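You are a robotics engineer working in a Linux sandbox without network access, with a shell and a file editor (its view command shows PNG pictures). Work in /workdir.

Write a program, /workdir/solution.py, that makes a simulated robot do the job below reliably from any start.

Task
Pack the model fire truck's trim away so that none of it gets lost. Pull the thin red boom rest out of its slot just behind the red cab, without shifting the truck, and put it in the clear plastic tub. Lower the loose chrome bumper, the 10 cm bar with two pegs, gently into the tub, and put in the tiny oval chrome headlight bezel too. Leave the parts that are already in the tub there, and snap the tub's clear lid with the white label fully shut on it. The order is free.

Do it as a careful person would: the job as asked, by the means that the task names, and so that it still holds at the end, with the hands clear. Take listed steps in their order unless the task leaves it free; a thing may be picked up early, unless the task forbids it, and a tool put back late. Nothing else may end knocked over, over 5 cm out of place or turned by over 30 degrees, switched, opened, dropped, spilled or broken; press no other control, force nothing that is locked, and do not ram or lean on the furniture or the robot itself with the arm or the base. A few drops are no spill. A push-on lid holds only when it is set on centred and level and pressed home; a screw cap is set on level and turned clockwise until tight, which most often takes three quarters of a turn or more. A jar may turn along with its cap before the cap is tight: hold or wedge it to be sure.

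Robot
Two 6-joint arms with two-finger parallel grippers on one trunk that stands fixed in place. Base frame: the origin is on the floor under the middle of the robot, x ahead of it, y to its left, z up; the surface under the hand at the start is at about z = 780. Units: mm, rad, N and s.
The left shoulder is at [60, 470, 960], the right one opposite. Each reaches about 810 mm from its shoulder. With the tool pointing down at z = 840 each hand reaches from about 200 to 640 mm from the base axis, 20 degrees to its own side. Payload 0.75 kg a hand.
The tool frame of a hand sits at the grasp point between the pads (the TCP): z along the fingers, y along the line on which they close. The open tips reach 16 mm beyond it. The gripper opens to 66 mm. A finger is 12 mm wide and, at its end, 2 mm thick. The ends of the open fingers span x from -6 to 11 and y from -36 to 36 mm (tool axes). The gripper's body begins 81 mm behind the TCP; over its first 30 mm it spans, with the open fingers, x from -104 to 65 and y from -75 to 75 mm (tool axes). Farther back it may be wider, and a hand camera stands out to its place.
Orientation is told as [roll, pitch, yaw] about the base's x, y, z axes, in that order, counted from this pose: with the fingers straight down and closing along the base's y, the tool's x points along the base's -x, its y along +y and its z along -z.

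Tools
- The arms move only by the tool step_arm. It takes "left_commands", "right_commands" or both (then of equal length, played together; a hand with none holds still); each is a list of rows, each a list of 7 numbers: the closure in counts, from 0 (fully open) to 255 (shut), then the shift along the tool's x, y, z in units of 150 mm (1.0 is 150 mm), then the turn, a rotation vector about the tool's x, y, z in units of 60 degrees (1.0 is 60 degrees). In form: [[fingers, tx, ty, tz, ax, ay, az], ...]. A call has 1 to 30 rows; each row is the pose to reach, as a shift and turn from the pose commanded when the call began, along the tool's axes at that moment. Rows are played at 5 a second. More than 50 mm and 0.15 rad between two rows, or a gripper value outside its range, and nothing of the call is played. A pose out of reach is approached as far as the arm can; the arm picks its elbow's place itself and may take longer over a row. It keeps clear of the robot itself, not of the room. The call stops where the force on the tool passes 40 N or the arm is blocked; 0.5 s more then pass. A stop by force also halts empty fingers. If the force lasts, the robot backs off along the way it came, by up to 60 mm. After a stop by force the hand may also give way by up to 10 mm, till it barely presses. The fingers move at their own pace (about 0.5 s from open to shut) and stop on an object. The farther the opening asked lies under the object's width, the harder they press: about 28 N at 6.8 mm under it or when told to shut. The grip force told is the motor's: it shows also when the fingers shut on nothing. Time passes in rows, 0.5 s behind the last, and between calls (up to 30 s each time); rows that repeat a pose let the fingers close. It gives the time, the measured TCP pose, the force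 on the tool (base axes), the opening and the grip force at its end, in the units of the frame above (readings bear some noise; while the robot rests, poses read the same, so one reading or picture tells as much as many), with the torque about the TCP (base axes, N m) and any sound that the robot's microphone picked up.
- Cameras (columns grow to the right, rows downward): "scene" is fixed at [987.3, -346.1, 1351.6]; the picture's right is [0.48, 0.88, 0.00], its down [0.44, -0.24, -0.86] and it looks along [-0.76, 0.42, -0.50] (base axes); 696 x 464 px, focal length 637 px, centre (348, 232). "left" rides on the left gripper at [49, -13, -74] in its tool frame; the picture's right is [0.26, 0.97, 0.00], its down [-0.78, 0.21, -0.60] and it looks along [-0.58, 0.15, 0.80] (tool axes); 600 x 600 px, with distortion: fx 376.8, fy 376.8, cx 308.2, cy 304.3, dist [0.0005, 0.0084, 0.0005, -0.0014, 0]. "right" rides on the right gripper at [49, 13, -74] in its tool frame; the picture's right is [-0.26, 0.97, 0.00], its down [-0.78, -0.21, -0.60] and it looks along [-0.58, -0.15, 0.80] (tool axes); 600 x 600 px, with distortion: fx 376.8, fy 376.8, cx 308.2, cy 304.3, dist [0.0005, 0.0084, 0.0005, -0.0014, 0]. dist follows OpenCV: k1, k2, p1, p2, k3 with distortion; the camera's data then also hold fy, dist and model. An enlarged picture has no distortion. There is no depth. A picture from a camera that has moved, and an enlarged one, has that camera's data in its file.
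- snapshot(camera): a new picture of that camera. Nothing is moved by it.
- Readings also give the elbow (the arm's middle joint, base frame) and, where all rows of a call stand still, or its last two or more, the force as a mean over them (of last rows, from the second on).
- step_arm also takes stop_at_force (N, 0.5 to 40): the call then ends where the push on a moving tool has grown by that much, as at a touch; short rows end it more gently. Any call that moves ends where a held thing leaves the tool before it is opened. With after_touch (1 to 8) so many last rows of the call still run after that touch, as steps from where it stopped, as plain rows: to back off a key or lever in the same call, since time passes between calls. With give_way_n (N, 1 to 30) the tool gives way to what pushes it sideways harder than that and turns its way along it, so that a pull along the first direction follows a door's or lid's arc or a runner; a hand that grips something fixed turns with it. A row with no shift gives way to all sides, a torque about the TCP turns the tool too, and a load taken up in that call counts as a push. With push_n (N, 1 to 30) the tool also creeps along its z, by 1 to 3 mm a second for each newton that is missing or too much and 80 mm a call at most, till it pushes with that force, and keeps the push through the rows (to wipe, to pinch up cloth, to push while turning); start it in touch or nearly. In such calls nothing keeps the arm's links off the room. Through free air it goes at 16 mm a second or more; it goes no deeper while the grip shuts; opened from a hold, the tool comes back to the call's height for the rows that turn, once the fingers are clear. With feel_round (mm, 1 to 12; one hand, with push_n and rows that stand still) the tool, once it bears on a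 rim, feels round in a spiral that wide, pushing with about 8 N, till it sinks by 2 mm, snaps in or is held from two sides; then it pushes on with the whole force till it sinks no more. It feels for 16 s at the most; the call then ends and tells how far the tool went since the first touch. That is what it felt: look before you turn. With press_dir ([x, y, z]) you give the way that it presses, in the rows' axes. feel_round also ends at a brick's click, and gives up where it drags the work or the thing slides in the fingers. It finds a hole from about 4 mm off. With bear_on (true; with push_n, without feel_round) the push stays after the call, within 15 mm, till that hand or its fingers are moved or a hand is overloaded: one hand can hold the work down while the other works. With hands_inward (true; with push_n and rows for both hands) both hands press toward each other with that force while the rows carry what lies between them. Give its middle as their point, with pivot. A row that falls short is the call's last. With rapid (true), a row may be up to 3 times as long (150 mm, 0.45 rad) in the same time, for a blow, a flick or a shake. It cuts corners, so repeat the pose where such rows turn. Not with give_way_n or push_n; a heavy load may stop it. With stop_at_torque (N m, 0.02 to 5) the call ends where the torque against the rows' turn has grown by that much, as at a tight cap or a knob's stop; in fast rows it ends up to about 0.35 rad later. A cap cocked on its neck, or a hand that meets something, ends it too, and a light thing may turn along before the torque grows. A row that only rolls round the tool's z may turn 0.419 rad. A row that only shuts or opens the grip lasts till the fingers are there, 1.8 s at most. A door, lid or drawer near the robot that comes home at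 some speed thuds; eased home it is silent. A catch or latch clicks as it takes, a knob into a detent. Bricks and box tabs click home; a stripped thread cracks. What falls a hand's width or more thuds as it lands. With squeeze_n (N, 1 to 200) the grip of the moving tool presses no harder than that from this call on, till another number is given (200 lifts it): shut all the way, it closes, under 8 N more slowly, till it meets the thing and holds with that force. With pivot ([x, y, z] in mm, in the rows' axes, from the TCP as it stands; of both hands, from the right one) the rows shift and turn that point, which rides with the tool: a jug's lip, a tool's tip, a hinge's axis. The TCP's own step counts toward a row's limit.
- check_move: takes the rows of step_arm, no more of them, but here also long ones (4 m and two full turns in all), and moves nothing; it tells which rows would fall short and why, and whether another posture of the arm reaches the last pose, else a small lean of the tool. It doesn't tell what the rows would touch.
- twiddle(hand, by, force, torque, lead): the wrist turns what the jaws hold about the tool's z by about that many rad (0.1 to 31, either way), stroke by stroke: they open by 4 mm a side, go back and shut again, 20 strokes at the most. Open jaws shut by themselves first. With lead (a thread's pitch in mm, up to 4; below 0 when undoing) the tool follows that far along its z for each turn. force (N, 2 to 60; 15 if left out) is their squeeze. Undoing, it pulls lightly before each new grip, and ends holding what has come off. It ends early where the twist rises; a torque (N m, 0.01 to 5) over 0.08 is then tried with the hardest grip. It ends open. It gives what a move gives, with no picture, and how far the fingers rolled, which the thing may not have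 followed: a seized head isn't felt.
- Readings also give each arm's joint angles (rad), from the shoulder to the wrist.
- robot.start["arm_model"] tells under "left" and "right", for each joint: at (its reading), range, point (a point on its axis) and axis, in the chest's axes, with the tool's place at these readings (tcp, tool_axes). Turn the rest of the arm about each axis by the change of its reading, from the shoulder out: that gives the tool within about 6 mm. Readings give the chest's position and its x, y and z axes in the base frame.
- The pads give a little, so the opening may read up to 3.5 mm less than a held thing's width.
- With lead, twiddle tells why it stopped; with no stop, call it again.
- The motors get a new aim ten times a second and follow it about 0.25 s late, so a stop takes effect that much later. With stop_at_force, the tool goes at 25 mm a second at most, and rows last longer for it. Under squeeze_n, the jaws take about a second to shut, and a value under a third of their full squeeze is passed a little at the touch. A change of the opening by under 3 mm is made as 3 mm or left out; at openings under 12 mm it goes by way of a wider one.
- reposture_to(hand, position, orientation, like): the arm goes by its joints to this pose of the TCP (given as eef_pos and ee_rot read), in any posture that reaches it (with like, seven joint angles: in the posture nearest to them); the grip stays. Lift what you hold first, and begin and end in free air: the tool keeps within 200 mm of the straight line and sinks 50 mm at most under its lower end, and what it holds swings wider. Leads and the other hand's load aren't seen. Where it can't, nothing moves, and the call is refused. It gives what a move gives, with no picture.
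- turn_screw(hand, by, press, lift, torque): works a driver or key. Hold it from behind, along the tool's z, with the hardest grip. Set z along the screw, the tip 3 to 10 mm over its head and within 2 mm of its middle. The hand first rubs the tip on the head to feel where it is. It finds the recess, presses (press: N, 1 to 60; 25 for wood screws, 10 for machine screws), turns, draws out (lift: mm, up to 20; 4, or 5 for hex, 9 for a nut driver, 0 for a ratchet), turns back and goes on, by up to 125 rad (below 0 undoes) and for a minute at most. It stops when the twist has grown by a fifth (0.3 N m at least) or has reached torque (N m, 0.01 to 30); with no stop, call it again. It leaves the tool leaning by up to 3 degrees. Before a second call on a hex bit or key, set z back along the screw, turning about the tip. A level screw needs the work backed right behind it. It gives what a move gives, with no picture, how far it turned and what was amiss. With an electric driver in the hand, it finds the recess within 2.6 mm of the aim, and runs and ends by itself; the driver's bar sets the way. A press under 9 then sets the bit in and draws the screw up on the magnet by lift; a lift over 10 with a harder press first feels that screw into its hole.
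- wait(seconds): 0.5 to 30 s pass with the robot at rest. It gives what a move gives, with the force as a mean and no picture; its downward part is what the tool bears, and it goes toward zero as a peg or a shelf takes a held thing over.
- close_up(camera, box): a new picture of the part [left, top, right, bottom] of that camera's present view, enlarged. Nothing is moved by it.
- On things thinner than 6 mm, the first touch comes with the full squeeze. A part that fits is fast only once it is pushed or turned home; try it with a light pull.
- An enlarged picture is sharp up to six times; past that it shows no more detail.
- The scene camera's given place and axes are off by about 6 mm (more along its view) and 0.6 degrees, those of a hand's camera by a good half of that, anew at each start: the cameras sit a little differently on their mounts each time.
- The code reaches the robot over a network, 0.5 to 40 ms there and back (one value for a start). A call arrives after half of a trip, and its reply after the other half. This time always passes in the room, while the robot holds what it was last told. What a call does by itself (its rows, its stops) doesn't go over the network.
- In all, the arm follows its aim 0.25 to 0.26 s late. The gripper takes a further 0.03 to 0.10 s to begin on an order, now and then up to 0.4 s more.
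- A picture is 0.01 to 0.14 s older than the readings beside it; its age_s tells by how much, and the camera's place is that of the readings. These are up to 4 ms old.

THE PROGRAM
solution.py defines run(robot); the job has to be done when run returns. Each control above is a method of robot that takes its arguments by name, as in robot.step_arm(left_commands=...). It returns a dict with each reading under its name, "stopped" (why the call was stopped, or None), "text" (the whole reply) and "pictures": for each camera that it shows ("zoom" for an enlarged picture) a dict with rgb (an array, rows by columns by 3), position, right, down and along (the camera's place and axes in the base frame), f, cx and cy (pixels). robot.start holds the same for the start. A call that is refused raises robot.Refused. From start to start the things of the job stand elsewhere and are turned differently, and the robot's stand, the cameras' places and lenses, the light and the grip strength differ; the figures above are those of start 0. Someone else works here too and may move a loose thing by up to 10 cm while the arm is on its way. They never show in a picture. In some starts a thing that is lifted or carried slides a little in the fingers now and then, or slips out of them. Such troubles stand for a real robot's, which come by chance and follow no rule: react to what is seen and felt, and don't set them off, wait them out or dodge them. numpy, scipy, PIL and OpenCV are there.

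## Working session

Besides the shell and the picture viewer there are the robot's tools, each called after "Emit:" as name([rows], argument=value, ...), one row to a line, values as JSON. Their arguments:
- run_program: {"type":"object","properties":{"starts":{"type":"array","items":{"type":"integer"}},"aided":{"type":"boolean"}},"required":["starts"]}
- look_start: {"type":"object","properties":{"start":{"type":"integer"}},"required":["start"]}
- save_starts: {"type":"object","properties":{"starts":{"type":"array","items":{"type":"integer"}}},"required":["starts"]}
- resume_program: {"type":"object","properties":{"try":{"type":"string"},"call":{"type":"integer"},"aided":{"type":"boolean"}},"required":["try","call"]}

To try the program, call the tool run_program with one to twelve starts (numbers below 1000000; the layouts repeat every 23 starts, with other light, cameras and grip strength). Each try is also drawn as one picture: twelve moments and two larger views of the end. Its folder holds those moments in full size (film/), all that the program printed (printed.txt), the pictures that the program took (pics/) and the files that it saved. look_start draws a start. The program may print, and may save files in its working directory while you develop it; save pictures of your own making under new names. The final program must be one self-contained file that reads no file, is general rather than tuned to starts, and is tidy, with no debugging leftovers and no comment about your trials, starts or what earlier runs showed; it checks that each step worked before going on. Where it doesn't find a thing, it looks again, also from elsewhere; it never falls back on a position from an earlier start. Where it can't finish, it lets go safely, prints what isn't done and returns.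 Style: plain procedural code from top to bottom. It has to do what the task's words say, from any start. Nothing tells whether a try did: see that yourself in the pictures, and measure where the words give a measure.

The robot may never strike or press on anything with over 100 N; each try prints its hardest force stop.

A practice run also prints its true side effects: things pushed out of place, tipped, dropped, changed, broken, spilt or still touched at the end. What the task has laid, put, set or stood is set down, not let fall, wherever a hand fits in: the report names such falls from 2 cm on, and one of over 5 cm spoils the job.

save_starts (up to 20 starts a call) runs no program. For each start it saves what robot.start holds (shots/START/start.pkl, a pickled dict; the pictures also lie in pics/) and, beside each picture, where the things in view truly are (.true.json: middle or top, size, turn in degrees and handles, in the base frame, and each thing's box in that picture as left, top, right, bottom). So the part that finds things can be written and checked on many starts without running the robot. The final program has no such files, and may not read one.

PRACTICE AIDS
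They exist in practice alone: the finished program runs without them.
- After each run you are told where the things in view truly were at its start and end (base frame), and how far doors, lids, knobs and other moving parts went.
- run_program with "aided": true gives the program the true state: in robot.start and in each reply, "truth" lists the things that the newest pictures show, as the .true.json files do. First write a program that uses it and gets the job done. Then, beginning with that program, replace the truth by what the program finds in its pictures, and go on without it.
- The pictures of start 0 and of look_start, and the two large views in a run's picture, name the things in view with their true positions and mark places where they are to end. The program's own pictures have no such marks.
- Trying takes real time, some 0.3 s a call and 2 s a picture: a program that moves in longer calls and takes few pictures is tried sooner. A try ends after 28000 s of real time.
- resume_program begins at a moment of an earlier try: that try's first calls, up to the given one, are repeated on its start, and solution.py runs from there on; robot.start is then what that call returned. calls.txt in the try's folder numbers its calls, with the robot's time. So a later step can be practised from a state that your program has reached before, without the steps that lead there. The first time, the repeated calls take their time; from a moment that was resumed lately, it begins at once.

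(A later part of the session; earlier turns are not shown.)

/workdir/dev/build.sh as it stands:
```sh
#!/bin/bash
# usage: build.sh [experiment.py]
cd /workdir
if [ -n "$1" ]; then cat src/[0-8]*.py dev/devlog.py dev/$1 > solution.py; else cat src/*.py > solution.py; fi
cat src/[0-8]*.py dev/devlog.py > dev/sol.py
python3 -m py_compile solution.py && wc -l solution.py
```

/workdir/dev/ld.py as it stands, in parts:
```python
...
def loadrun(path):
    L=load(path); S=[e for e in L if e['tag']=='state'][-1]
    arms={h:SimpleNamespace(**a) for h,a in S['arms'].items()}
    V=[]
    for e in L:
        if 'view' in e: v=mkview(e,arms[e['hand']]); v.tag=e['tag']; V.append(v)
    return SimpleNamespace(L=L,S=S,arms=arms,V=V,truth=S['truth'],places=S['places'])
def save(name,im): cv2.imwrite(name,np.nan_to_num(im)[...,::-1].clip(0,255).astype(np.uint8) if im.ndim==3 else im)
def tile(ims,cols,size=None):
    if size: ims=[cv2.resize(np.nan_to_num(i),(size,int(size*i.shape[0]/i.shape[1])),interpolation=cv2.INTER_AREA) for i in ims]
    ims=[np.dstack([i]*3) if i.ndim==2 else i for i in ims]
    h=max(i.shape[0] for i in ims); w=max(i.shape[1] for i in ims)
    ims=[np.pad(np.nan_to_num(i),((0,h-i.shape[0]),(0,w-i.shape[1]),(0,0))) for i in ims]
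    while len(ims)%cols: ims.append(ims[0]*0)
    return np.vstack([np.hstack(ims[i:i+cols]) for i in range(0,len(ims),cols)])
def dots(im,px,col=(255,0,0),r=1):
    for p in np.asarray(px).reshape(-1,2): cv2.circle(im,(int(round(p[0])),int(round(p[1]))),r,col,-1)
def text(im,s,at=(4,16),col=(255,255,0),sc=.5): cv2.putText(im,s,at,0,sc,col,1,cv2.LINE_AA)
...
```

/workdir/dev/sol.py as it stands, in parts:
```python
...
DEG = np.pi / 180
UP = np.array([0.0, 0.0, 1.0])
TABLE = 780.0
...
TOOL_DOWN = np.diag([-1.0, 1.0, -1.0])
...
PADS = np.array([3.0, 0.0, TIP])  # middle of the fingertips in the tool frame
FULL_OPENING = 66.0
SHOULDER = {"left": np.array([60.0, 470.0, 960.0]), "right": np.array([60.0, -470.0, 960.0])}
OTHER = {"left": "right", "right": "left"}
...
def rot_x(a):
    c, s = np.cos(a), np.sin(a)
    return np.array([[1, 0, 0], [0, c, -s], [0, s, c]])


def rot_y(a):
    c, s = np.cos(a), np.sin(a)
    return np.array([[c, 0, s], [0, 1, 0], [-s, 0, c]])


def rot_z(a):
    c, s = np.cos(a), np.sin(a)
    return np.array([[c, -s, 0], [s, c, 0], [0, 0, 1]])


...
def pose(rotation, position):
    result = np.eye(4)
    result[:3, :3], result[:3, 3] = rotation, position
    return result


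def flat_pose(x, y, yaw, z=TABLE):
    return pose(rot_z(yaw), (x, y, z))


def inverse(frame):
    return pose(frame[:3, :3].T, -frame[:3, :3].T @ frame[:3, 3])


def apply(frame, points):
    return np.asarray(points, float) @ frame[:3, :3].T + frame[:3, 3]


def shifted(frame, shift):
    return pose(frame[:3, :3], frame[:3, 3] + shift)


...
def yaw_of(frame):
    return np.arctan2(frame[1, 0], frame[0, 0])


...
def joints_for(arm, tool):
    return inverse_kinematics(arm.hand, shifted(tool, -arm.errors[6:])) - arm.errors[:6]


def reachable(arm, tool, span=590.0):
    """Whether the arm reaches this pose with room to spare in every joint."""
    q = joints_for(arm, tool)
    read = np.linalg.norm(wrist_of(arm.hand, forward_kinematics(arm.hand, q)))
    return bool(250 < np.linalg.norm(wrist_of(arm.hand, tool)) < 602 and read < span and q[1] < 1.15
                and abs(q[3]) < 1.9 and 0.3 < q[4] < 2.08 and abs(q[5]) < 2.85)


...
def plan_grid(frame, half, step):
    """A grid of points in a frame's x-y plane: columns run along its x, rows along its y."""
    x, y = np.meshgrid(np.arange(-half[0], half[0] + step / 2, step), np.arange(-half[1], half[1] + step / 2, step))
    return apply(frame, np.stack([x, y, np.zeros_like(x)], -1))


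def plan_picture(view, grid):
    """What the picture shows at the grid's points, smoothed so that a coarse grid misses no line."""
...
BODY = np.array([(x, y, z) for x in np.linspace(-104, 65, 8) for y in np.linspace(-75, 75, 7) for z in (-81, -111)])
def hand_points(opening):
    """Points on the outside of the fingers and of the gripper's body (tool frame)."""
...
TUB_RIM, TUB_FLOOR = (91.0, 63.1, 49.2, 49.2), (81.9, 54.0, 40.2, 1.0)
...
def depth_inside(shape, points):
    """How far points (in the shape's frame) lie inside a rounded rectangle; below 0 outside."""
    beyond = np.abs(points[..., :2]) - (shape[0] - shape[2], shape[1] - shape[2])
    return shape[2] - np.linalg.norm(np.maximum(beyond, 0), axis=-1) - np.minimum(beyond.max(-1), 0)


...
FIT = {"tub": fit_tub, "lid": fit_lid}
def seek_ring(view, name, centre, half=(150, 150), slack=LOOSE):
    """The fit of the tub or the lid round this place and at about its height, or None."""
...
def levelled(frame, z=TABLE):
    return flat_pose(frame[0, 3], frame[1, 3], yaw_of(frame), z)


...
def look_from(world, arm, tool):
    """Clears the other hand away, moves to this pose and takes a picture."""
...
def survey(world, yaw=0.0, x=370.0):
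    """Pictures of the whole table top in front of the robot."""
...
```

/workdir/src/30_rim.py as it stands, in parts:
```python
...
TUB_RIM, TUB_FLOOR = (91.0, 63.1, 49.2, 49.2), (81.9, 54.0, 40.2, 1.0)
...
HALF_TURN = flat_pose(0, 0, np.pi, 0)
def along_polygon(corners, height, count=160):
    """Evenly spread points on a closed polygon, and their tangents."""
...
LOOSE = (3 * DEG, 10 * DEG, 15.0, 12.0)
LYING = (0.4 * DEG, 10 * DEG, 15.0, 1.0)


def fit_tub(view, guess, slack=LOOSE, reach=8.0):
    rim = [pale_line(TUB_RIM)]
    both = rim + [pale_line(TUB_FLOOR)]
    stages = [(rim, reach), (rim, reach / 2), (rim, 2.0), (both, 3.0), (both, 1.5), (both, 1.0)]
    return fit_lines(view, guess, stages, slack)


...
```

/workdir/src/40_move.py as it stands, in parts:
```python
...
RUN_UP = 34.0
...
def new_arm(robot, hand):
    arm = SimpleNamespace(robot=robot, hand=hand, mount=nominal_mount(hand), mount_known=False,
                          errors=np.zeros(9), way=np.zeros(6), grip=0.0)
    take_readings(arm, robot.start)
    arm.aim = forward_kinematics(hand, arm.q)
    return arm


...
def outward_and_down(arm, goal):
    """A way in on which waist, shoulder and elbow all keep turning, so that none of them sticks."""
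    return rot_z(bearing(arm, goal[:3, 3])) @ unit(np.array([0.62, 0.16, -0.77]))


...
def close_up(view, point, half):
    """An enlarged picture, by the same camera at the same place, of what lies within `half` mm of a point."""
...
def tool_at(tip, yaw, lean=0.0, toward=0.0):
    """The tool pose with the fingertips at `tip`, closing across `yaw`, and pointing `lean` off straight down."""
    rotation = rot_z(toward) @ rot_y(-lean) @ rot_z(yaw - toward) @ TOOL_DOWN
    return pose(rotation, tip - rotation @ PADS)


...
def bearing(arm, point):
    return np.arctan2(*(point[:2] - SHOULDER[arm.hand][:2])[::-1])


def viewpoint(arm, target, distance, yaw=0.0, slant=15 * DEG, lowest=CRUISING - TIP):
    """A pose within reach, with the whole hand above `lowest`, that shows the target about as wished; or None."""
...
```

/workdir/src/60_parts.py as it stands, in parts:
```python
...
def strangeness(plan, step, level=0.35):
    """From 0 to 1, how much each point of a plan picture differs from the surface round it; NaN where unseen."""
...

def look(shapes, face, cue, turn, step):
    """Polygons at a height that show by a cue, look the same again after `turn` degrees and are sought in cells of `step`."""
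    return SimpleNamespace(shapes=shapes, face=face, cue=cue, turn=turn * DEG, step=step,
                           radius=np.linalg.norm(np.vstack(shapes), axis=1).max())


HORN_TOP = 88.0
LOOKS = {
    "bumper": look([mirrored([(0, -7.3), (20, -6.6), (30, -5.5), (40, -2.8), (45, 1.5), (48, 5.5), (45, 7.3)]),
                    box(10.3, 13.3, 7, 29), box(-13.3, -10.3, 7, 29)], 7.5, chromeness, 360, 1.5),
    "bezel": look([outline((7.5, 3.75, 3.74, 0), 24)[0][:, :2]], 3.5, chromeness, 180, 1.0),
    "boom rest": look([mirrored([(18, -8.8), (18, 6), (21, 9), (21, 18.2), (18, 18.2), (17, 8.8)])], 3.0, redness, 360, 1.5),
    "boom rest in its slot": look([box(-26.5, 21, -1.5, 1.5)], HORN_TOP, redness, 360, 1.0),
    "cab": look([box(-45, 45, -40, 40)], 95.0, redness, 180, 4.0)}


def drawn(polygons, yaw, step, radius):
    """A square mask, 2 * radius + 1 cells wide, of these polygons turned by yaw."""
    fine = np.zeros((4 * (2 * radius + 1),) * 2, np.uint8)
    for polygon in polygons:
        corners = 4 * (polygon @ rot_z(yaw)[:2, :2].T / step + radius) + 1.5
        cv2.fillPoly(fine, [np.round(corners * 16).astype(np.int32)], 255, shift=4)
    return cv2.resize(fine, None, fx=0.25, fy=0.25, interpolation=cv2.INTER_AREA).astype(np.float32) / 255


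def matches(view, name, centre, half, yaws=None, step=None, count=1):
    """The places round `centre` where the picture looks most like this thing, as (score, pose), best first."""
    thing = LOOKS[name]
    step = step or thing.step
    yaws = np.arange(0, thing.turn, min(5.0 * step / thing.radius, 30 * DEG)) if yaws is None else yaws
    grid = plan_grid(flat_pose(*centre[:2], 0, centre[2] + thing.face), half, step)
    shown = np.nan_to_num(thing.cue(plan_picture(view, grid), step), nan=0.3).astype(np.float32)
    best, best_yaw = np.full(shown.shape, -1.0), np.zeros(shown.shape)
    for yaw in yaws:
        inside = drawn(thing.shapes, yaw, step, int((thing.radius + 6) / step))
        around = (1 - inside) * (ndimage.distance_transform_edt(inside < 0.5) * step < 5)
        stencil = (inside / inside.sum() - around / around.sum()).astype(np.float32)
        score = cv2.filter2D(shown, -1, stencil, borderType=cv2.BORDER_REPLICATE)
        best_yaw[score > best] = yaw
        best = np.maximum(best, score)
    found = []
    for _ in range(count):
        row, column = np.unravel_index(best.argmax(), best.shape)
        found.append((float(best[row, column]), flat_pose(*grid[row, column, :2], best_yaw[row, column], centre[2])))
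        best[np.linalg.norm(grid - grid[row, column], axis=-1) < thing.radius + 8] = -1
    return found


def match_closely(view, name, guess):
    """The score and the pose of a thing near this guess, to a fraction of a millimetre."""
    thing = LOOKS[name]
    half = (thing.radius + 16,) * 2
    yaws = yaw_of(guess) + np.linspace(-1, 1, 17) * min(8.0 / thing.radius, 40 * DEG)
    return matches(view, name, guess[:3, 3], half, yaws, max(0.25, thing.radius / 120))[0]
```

```bash
cd /workdir; python3 - <<'E'
import re
p='src/60_parts.py'; s=open(p).read()
s=s.replace("""        inside = drawn(thing.shapes, yaw, step, int((thing.radius + 6) / step))
        around = (1 - inside) * (ndimage.distance_transform_edt(inside < 0.5) * step < 5)
""","""        pieces = [drawn(shape, yaw, step, int((thing.radius + 6) / step)) for shape in thing.shapes]
        inside = sum(piece / np.sqrt(piece.sum()) for piece in pieces)
        outside = 1 - np.max(pieces, 0)
        around = outside * (ndimage.distance_transform_edt(outside > 0.5) * step < 5)
""")
s=s.replace('''def drawn(polygons, yaw, step, radius):
    """A square mask, 2 * radius + 1 cells wide, of these polygons turned by yaw."""
    fine = np.zeros((4 * (2 * radius + 1),) * 2, np.uint8)
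    for polygon in polygons:
        corners = 4 * (polygon @ rot_z(yaw)[:2, :2].T / step + radius) + 1.5
        cv2.fillPoly(fine, [np.round(corners * 16).astype(np.int32)], 255, shift=4)
''','''def drawn(polygon, yaw, step, radius):
    """A square mask, 2 * radius + 1 cells wide, of this polygon turned by yaw."""
    fine = np.zeros((4 * (2 * radius + 1),) * 2, np.uint8)
    corners = 4 * (polygon @ rot_z(yaw)[:2, :2].T / step + radius) + 1.5
    cv2.fillPoly(fine, [np.round(corners * 16).astype(np.int32)], 255, shift=4)
''')
s+='''

FLOOR_HALF = (100, 72)
FLOOR_CELLS = plan_grid(np.eye(4), FLOOR_HALF, 1.0)


def contents_of(tub, views):
    """Which cells of the tub's floor are taken. Glints differ from picture to picture, and so drop out."""
    grid = apply(shifted(tub, 4 * UP), FLOOR_CELLS)
    on_floor = depth_inside(TUB_FLOOR, FLOOR_CELLS) > 1.5
    layers = []
    for view in views:
        strange = strangeness(np.where(on_floor[..., None], plan_picture(view, grid), np.nan), 1.0, 0.15)
        layers.append(np.isnan(strange) | ndimage.binary_dilation(strange > 0.5, iterations=2))
    return ndimage.binary_opening(np.all(layers, 0) & on_floor, iterations=2)
'''
open(p,'w').write(s)
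E
cd dev; ./build.sh exp_f.py; cat > t25.py <<'E'
from ld import *
ims=[]
for s in range(1,13):
    R=loadrun(f'020_start{s}'); tub=R.places['tub']
    V=[v for v in R.V if v.tag=='cal' and np.linalg.norm(v.camera[:2,3]-tub[:2,3])<110][:3]
    c=contents_of(tub,V); p=np.nan_to_num(plan_picture(V[0],apply(shifted(tub,4*UP),FLOOR_CELLS)))
    q=p.copy(); q[c]=(0,255,255); text(q,f'{s} {len(V)} {c.sum()}'); ims+=[p,q]
save('m1.png',tile(ims,6,280))
E
python3 t25.py; python3 t22.py | grep bumper
```

```text
957 solution.py
1 bumper [0.43] [(0.29, 227, 57), (0.27, 225, 194)] | 0.45 0.59 [0.63 2.03] 0.1 2.1
2 bumper [0.45, 0.51, 0.33] [(0.22, 227, 349), (0.2, 227, 456)] | 0.54 0.64 [-0.47 -0.73] -0.3 2.0
3 bumper [0.49, 0.49, 0.31] [(0.22, 218, -292), (0.21, 221, 434)] | 0.54 0.65 [-0.95 -0.3 ] -0.5 2.0
4 bumper [0.37, 0.49] [(0.21, 230, 432), (0.2, 228, 272)] | 0.54 0.65 [1.06 0.59] 0.2 2.1
5 bumper [0.32, 0.49, 0.24] [(0.25, 224, 84), (0.24, 225, 235)] | 0.53 0.62 [-1.23 -0.29] -0.0 2.0
6 bumper [0.43, 0.43] [(0.21, 369, 271), (0.21, 227, 227)] | 0.52 0.65 [-0.38 -1.66] 0.1 1.9
7 bumper [0.5, 0.52, 0.21] [(0.21, 540, -410), (0.21, 228, -250)] | 0.55 0.61 [ 0.01 -0.  ] 0.1 2.0
8 bumper [0.48, 0.46] [(0.23, 236, 273), (0.21, 234, 139)] | 0.53 0.62 [0.1  1.71] -0.6 1.8
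9 bumper [0.39, 0.45, 0.22] [(0.22, 228, 259), (0.22, 225, -231)] | 0.51 0.63 [-0.22  1.79] 0.6 1.9
10 bumper [0.3, 0.41, 0.25, 0.44] [(0.32, 227, 69), (0.23, 228, 276)] | 0.51 0.57 [0.71 0.47] -0.4 2.0
11 bumper [0.24, 0.43, 0.25] [(0.22, 222, 281), (0.21, 222, 406)] | 0.47 0.60 [-1.1  -0.15] -0.2 1.9
12 bumper [0.42, 0.35] [(0.23, 225, 245), (0.21, 540, 373)] | 0.50 0.63 [-1.39  0.15] -0.5 2.0
```

View /workdir/dev/m1.png

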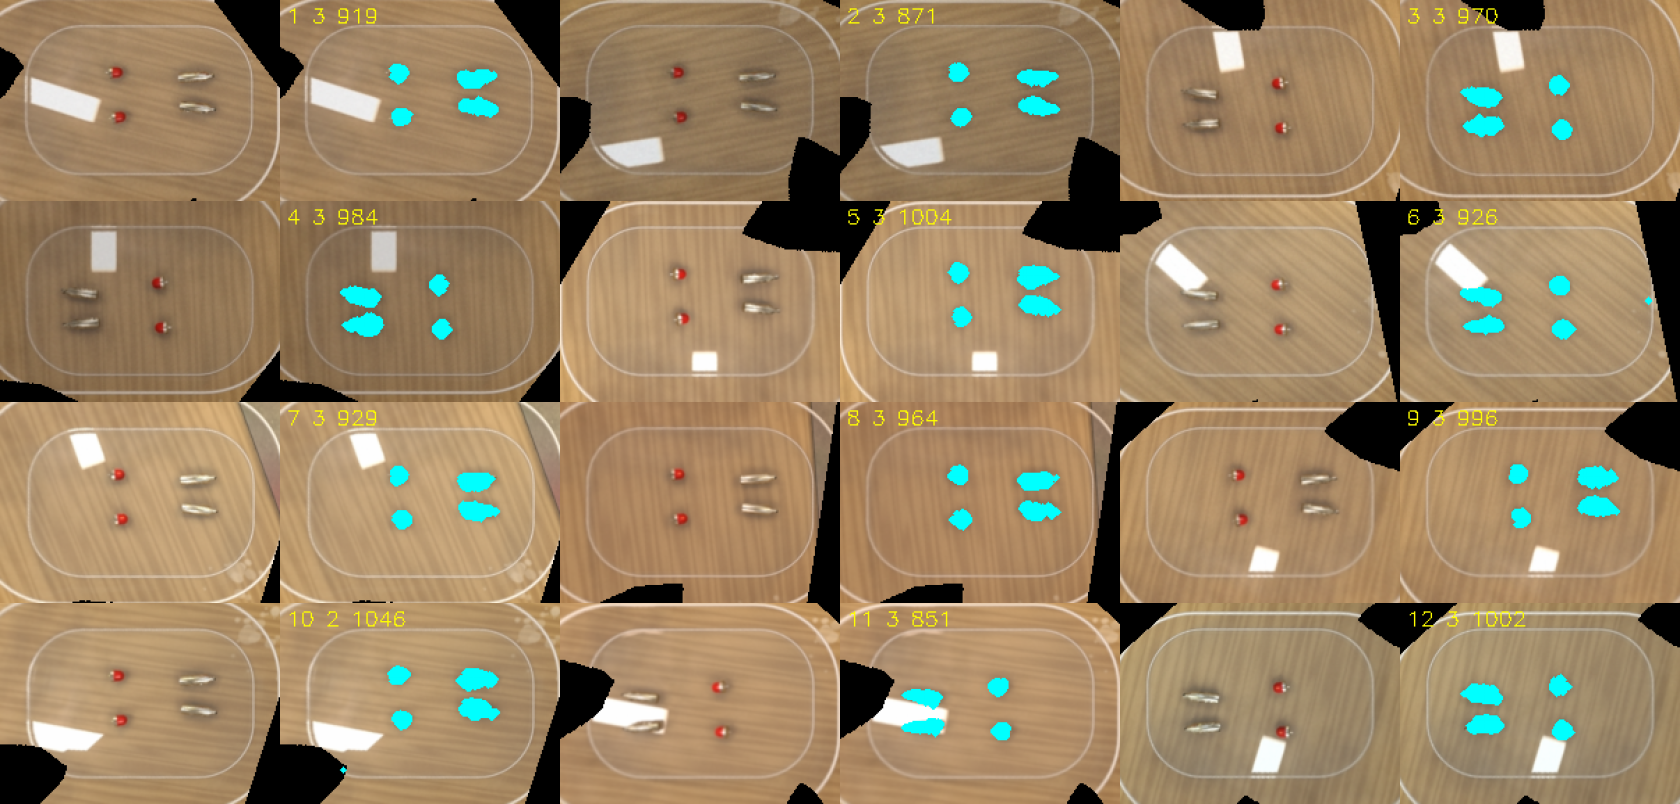

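```bash
cd /workdir; cat > src/70_seek.py <<'E'


# ---------------------------------------------------------------- looking for things

SURVEYS = ((0.0, 370.0), (40 * DEG, 430.0), (-40 * DEG, 320.0))      # the hand's yaw and the x that it looks at


def arms_for(world, point):
    """Both arms, the one nearer to this point first."""
    return sorted(world.arms.values(), key=lambda arm: abs(point[1] - SHOULDER[arm.hand][1]))


def look_down(world, arm, target, distance, yaw=0.0, slant=8 * DEG):
    """A picture of the target by this arm's camera, or by the other's if it is out of reach; or None."""
    for each in (arm, world.arms[OTHER[arm.hand]]):
        tool = viewpoint(each, target, distance, yaw, slant)
        if tool is not None and not each.load:
            return look_from(world, each, tool)
    return None


def refit_ring(world, view, name):
    """Notes where the tub or the lid now is, if this picture shows it near its last place. Tells whether it does."""
    last = world.places[name]
    fit = FIT[name](view, last, LYING, 4.0)
    if fit.support.min() < 0.6 or fit.in_view < 0.4:
        fit = seek_ring(view, name, last[:3, 3], (170, 170))
        fit = fit and FIT[name](view, levelled(fit.pose), LYING, 4.0)
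    if fit and fit.support.min() > 0.5:
        turned = name == "tub" and fit.pose[:3, 0] @ last[:3, 0] < 0
        world.places[name] = levelled(fit.pose @ HALF_TURN if turned else fit.pose, fit.pose[2, 3])
        return True
    return False


def find_ring(world, arm, name):
    """A picture that shows the tub or the lid from above, once its place is noted; or None."""
    for sweep in (None, *SURVEYS):
        if sweep:
            survey(world, *sweep)
        for _ in range(3 if name in world.places else 0):
            last = world.places[name]
            view = look_down(world, arm, last[:3, 3], 270, bearing(arm, last[:3, 3]))
            if not view or not refit_ring(world, view, name):
                break
            if np.linalg.norm(world.places[name][:2, 3] - last[:2, 3]) < 25:
                return view
    return None


def inspect_tub(world):
    """Notes where the tub stands and which parts of its floor are taken. Tells whether it could."""
    for _ in range(3):
        arm = arms_for(world, world.places["tub"][:3, 3])[0]
        views = [find_ring(world, arm, "tub")]
        if not views[0]:
            return False
        tub = world.places["tub"]
        views += [look_down(world, arm, tub[:3, 3], 260, bearing(arm, tub[:3, 3]) + turn * DEG, 14 * DEG) for turn in (-80, 80)]
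        if all(view and fit_tub(view, tub, FIXED, 2.0).support[0] > 0.5 for view in views):
            world.taken = contents_of(tub, views)
            return True
    return False


def lying_free(world, place):
    return all(depth_inside(TUB_RIM, apply(inverse(world.places[name]), place[:3, 3])) < -2 for name in world.places)


def likely_places(world, views, name, half=(190, 260)):
    """Where these pictures seem to show a part outside the tub, best first."""
    found = sorted((match for view in views for match in matches(view, name, np.r_[400, view.camera[1, 3], TABLE], half, count=8)),
                   key=lambda match: -match[0])
    places = []
    for score, place in found:
        if (score > 0.6 * LOOKS[name].sure and lying_free(world, place)
                and all(np.linalg.norm(place[:2, 3] - other[:2, 3]) > 20 for other in places)):
            places.append(place)
    return places[:3]


def confirm(world, view, name, centre, half, yaws=None):
    """The exact pose of a thing that this picture shows round `centre`, or None."""
    for score, guess in matches(view, name, centre, half, yaws, count=3):
        thing = LOOKS[name]
        if score > 0.6 * thing.sure and lying_free(world, guess):
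            score, place = match_closely(close_up(view, guess[:3, 3] + thing.face * UP, thing.radius + 20), name, guess)
            if score > thing.sure:
                return place
    return None
E
cat > src/75_plan.py <<'E'


# ---------------------------------------------------------------- where the hand fits

TUB_HEIGHT, TUB_FLARE, LOAD_HEIGHT = 51.0, 0.1, 27.0
TRUCK_BOX = np.array([(-56.0, -300.0, 0.0), (56.0, 300.0, 100.0)])     # about the boom rest's slot
HOVER = 66.0                    # height over the table at which a thing passes over the tub
LEANS = [(0.0, 0.0)] + [(lean * DEG, toward * DEG) for lean in (8, 16, 24, 32) for toward in range(0, 360, 45)]


def grip(width, opening, depth):
    """A part's width between the fingers, their opening before they shut and their tips' height then."""
    return SimpleNamespace(width=width, opening=opening, depth=depth)


GRIPS = {"bumper": grip(14.6, 36.0, 2.0), "bezel": grip(7.5, 19.0, 0.0), "boom rest": grip(17.7, 30.0, 0.0)}


def clearance(world, points):
    """How far these points stay from the tub and the truck."""
    local = apply(inverse(world.places["tub"]), points)
    beside = -depth_inside(TUB_RIM, local) + 7 * np.clip(1 - local[:, 2] / 40, 0, 1) - 1
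    gap = np.maximum(beside, local[:, 2] - TUB_HEIGHT).min()
    local = apply(inverse(world.truck), points)
    return min(gap, np.maximum(TRUCK_BOX[0] - local, local - TRUCK_BOX[1]).max(1).min())


def hover_over(tool):
    """The pose above a grip from which the camera sees what is to be gripped."""
    return shifted(tool, 10 * tool[:3, 0] * (1, 1, 0) + (TABLE + HOVER - apply(tool, PADS)[2]) * UP)


def grasps(world, name, place):
    """Ways to grip a part that lies on the table, as (cost, arm, tool pose, way in), best first."""
    grip, found = GRIPS[name], []
    hand, open_hand = hand_points(grip.opening), hand_points(FULL_OPENING)
    for rank, arm in enumerate(arms_for(world, world.places["tub"][:3, 3])):
        for yaw in (yaw_of(place), yaw_of(place) + np.pi):
            for lean, toward in LEANS:
                tool = tool_at(place[:3, 3], yaw, lean, yaw + toward)
                slope = abs(tool[2, 1])
                tool = shifted(tool, (grip.depth + 5 * abs(tool[2, 0]) + slope * grip.opening / 2) * UP)
                if slope > 0.3 or not (reachable(arm, tool) and reachable(arm, hover_over(tool))):
                    continue
                for straight, way in enumerate((outward_and_down(arm, tool), -UP)):
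                    path = [apply(shifted(tool, -back * way), hand) for back in (0, 12, 24, RUN_UP)]
                    gap = clearance(world, np.vstack(path + [apply(hover_over(tool), open_hand)]))
                    cost = 20 * rank + lean / (8 * DEG) + 12 * slope + 2 * straight + 0.3 * abs(joints_for(arm, tool)[5])
                    if gap > 0:
                        found.append((cost + max(7 - gap, 0), arm, tool, way))
    return sorted(found, key=lambda option: option[0])


def hull_of(name):
    """Points round a part, in its own frame."""
    thing = LOOKS[name]
    rim = np.vstack([along_polygon(shape, 0.0, int(cv2.arcLength(shape.astype(np.float32), True) / 6) + 4)[0]
                     for shape in thing.shapes])
    return np.vstack([rim, rim + thing.face * UP])


def room_round(cells, room, points):
    """For each of these cells of the floor's map, the least room that is left at the points round it."""
    spots = np.round(points[:, :2]).astype(int)
    columns = np.clip(cells[:, :1] + spots[:, 0], 0, room.shape[1] - 1)
    rows = np.clip(cells[:, 1:] + spots[:, 1], 0, room.shape[0] - 1)
    return (room[rows, columns] + points[:, 2]).min(1)


def resting_place(world, arm, name, held, opening):
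    """The best tool pose to let go of a part on the tub's floor, as (cost, tool pose in the tub's frame), or None.

    `held` is the part's pose in the tool frame."""
    tub = world.places["tub"]
    walls = depth_inside(TUB_FLOOR, FLOOR_CELLS) - 1
    free = ndimage.distance_transform_edt(~world.taken) - ndimage.distance_transform_edt(world.taken) + 2
    cells = np.argwhere(walls > 5)[:, ::-1]
    cells = cells[(cells % 3 == 0).all(1)]
    hull, hand = apply(held, hull_of(name)), hand_points(opening)
    best = None
    for lean, toward in LEANS:
        tool = tool_at(np.zeros(3), 0.0, lean, toward)
        tool = shifted(tool, (1 - min(apply(tool, hull)[:, 2].min(), apply(tool, hand)[:, 2].min())) * UP)
        part, fingers = apply(tool, hull), apply(tool, hand)
        effort = lean / (16 * DEG) + (part[:, 2].mean() - LOOKS[name].face / 2 - 1) / 1.5
        if (best and effort > best[0]) or apply(tool, BODY)[:, 2].min() < TUB_HEIGHT + 8:
            continue
        face = (tool @ held)[:3, 2]
        sides = [-np.sign(face[2])] if abs(face[2]) > 0.17 else [1, -1]
        toppled = [part + side * np.minimum(part[:, 2:], LOAD_HEIGHT) * face for side in sides]
        by_walls = np.vstack([part, fingers[fingers[:, 2] < TUB_HEIGHT + 4]]) * (1, 1, TUB_FLARE)
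        by_parts = np.vstack([part, fingers[fingers[:, 2] < LOAD_HEIGHT], *toppled]) * (1, 1, 0)
        for yaw in np.arange(0, 360, 15) * DEG:
            room = np.minimum(room_round(cells, walls, by_walls @ rot_z(yaw).T), room_round(cells, free, by_parts @ rot_z(yaw).T))
            costs = effort + 1.5 * np.maximum(8 - room, 0) + 2 / np.maximum(room, 8)
            for k in np.argsort(costs)[:60:3]:
                if best and costs[k] > best[0]:
                    break
                spot = flat_pose(*(cells[k] - FLOOR_HALF), yaw, 0) @ tool
                if reachable(arm, tub @ spot) and reachable(arm, shifted(tub @ spot, HOVER * UP)):
                    best = (costs[k], spot)
    return best
E
python3 - <<'E'
p='/workdir/src/60_parts.py'; s=open(p).read()
s=s.replace('''def look(shapes, face, cue, turn, step):
    """Polygons at a height that show by a cue, look the same again after `turn` degrees and are sought in cells of `step`."""
    return SimpleNamespace(shapes=shapes, face=face, cue=cue, turn=turn * DEG, step=step,
''','''def look(shapes, face, cue, turn, step, sure):
    """Polygons at a height that show by a cue and look the same again after `turn` degrees.

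    They are sought in cells of `step` mm, and a score over `sure` in an enlarged picture proves them."""
    return SimpleNamespace(shapes=shapes, face=face, cue=cue, turn=turn * DEG, step=step, sure=sure,
''')
s=s.replace("chromeness, 360, 1.5)","chromeness, 360, 1.5, 0.42)").replace("chromeness, 180, 1.0)","chromeness, 180, 1.0, 0.62)").replace("3.0, redness, 360, 1.5)","3.0, redness, 360, 1.5, 0.6)").replace("redness, 360, 1.0)","redness, 360, 1.0, 0.65)").replace("redness, 180, 4.0)","redness, 180, 4.0, 0.5)")
open(p,'w').write(s)
p='/workdir/src/30_rim.py'; s=open(p).read()
s=s.replace("LYING = (0.4 * DEG, 10 * DEG, 15.0, 1.0)\n","LYING = (0.4 * DEG, 10 * DEG, 15.0, 1.0)\nFIXED = (0.2 * DEG, 0.2 * DEG, 0.3, 0.3)\n")
open(p,'w').write(s)
p='/workdir/src/40_move.py'; s=open(p).read()
s=s.replace("errors=np.zeros(9), way=np.zeros(6), grip=0.0)","errors=np.zeros(9), way=np.zeros(6), grip=0.0, load=None)")
open(p,'w').write(s)
E
cd dev; ./build.sh exp_f.py; cat > t26.py <<'E'
from ld import *
ims=[]
def slot_grasp(F):
    R=F[:3,:3]@rot_y(-47*DEG)@TOOL_DOWN@rot_z(np.pi); return pose(R,apply(F,(-13.5,0,HORN_TOP-5))-R@PADS)
for s in range(1,13):
    R=loadrun(f'020_start{s}'); tub=R.places['tub']; off=tub[:2,3]-R.truth['parts tub']['centre'][:2]
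    V=[v for v in R.V if v.tag=='cal' and np.linalg.norm(v.camera[:2,3]-tub[:2,3])<110][:3]
    w=SimpleNamespace(arms=R.arms,places=R.places,taken=contents_of(tub,V),truck=flat_pose(*(np.array(R.truth['boom rest']['centre'][:2])+off),0))
    im=np.nan_to_num(plan_picture(V[0],apply(shifted(tub,4*UP),plan_grid(np.eye(4),FLOOR_HALF,0.5)))).copy(); out=[]
    for name,tn in(('bumper','chrome bumper'),('boom rest',0),('bezel','headlight bezel')):
        t0=time.time()
        if tn:
            t=R.truth[tn]; T=flat_pose(*(np.array(t['centre'][:2])+off),t['yaw']*DEG+(-np.pi/2 if name=='bumper' else 0))
            if name=='bumper': T=T@flat_pose(0,-11,0,0)
            G=grasps(w,name,T); c,arm,tool,way=G[0]; held=inverse(tool)@T; op=GRIPS[name].width+7
        else:
            tool=slot_grasp(w.truck); c=0; arm=arms_for(w,tool[:3,3])[0]; held=inverse(tool)@w.truck@pose(rot_x(np.pi/2),(0,1.5,HORN_TOP-18.2)); op=12
        b=resting_place(w,arm,name,held,op)
        if b is None: out.append((name,'none')); continue
        P=apply(b[1]@held,hull_of(name)); H=apply(b[1],hand_points(op)); H=H[H[:,2]<55]
        dots(im,(P[:,:2]+FLOOR_HALF)*2,(0,0,255),1); dots(im,(H[:,:2]+FLOOR_HALF)*2,(0,255,0),0)
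        m=np.zeros(w.taken.shape,np.uint8)
        if name=='boom rest':
            f=(b[1]@held)[:3,2]; P=np.vstack([P,P-np.sign(f[2])*np.minimum(P[:,2:],27)*f]); dots(im,(P[:,:2]+FLOOR_HALF)*2,(255,0,255),0)
        cv2.fillConvexPoly(m,cv2.convexHull((P[:,:2]+FLOOR_HALF).astype(np.int32)),1); w.taken|=ndimage.binary_dilation(m>0,iterations=2)
        out.append('%s %s g%.1f lean%d | p%.1f lean%d z%.0f %.1fs'%(name[:3],arm.hand[0],c,round(np.arccos(-tool[2,2])/DEG),b[0],round(np.arccos(-b[1][2,2])/DEG),apply(b[1],PADS)[2],time.time()-t0))
    print(s,out); text(im,str(s)); ims.append(im)
save('m1.png',tile(ims,4))
E
python3 t26.py
```

```text
1152 solution.py
1 ['bum l g0.4 lean0 | p1.7 lean0 z3 0.4s', 'boo l g0.0 lean47 | p13.3 lean24 z34 1.9s', 'bez l g0.3 lean0 | p0.5 lean0 z1 0.1s']
2 ['bum l g0.3 lean0 | p5.3 lean8 z7 2.9s', 'boo l g0.0 lean47 | p13.8 lean24 z35 0.7s', 'bez l g0.4 lean0 | p0.5 lean0 z1 0.2s']
3 ['bum l g0.4 lean0 | p4.2 lean0 z3 2.2s', 'boo l g0.0 lean47 | p13.3 lean24 z34 0.6s', 'bez l g1.1 lean8 | p0.9 lean0 z3 0.2s']
4 ['bum l g0.0 lean0 | p3.5 lean0 z3 1.2s', 'boo l g0.0 lean47 | p13.3 lean24 z34 0.6s', 'bez l g0.2 lean0 | p0.5 lean0 z1 0.2s']
5 ['bum l g0.0 lean0 | p3.5 lean0 z3 1.2s', 'boo l g0.0 lean47 | p13.8 lean24 z35 0.7s', 'bez l g1.3 lean8 | p0.9 lean0 z3 0.3s']
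6 ['bum l g0.4 lean0 | p3.5 lean0 z3 1.3s', 'boo l g0.0 lean47 | p13.3 lean24 z34 0.6s', 'bez l g0.1 lean0 | p0.5 lean0 z1 0.2s']
7 ['bum l g0.4 lean0 | p3.5 lean0 z3 1.6s', 'boo l g0.0 lean47 | p13.8 lean24 z35 1.8s', 'bez l g0.0 lean0 | p0.5 lean0 z1 0.1s']
8 ['bum l g0.1 lean0 | p2.0 lean0 z3 0.7s', 'boo l g0.0 lean47 | p13.8 lean24 z35 1.6s', 'bez l g0.4 lean0 | p1.8 lean8 z3 0.9s']
9 ['bum l g0.1 lean0 | p2.0 lean0 z3 0.4s', 'boo l g0.0 lean47 | p13.8 lean24 z35 1.6s', 'bez l g0.3 lean0 | p0.5 lean0 z1 0.1s']
10 ['bum r g2.4 lean16 | p6.3 lean8 z13 2.6s', 'boo r g0.0 lean47 | p13.3 lean24 z34 1.7s', 'bez r g1.3 lean8 | p0.9 lean0 z3 0.3s']
11 ['bum l g0.1 lean0 | p2.8 lean0 z3 0.8s', 'boo l g0.0 lean47 | p13.3 lean24 z34 0.6s', 'bez l g0.4 lean0 | p0.5 lean0 z1 0.2s']
12 ['bum l g0.2 lean0 | p2.9 lean0 z3 0.6s', 'boo l g0.0 lean47 | p13.8 lean24 z35 1.7s', 'bez l g0.4 lean0 | p0.5 lean0 z1 0.1s']
```

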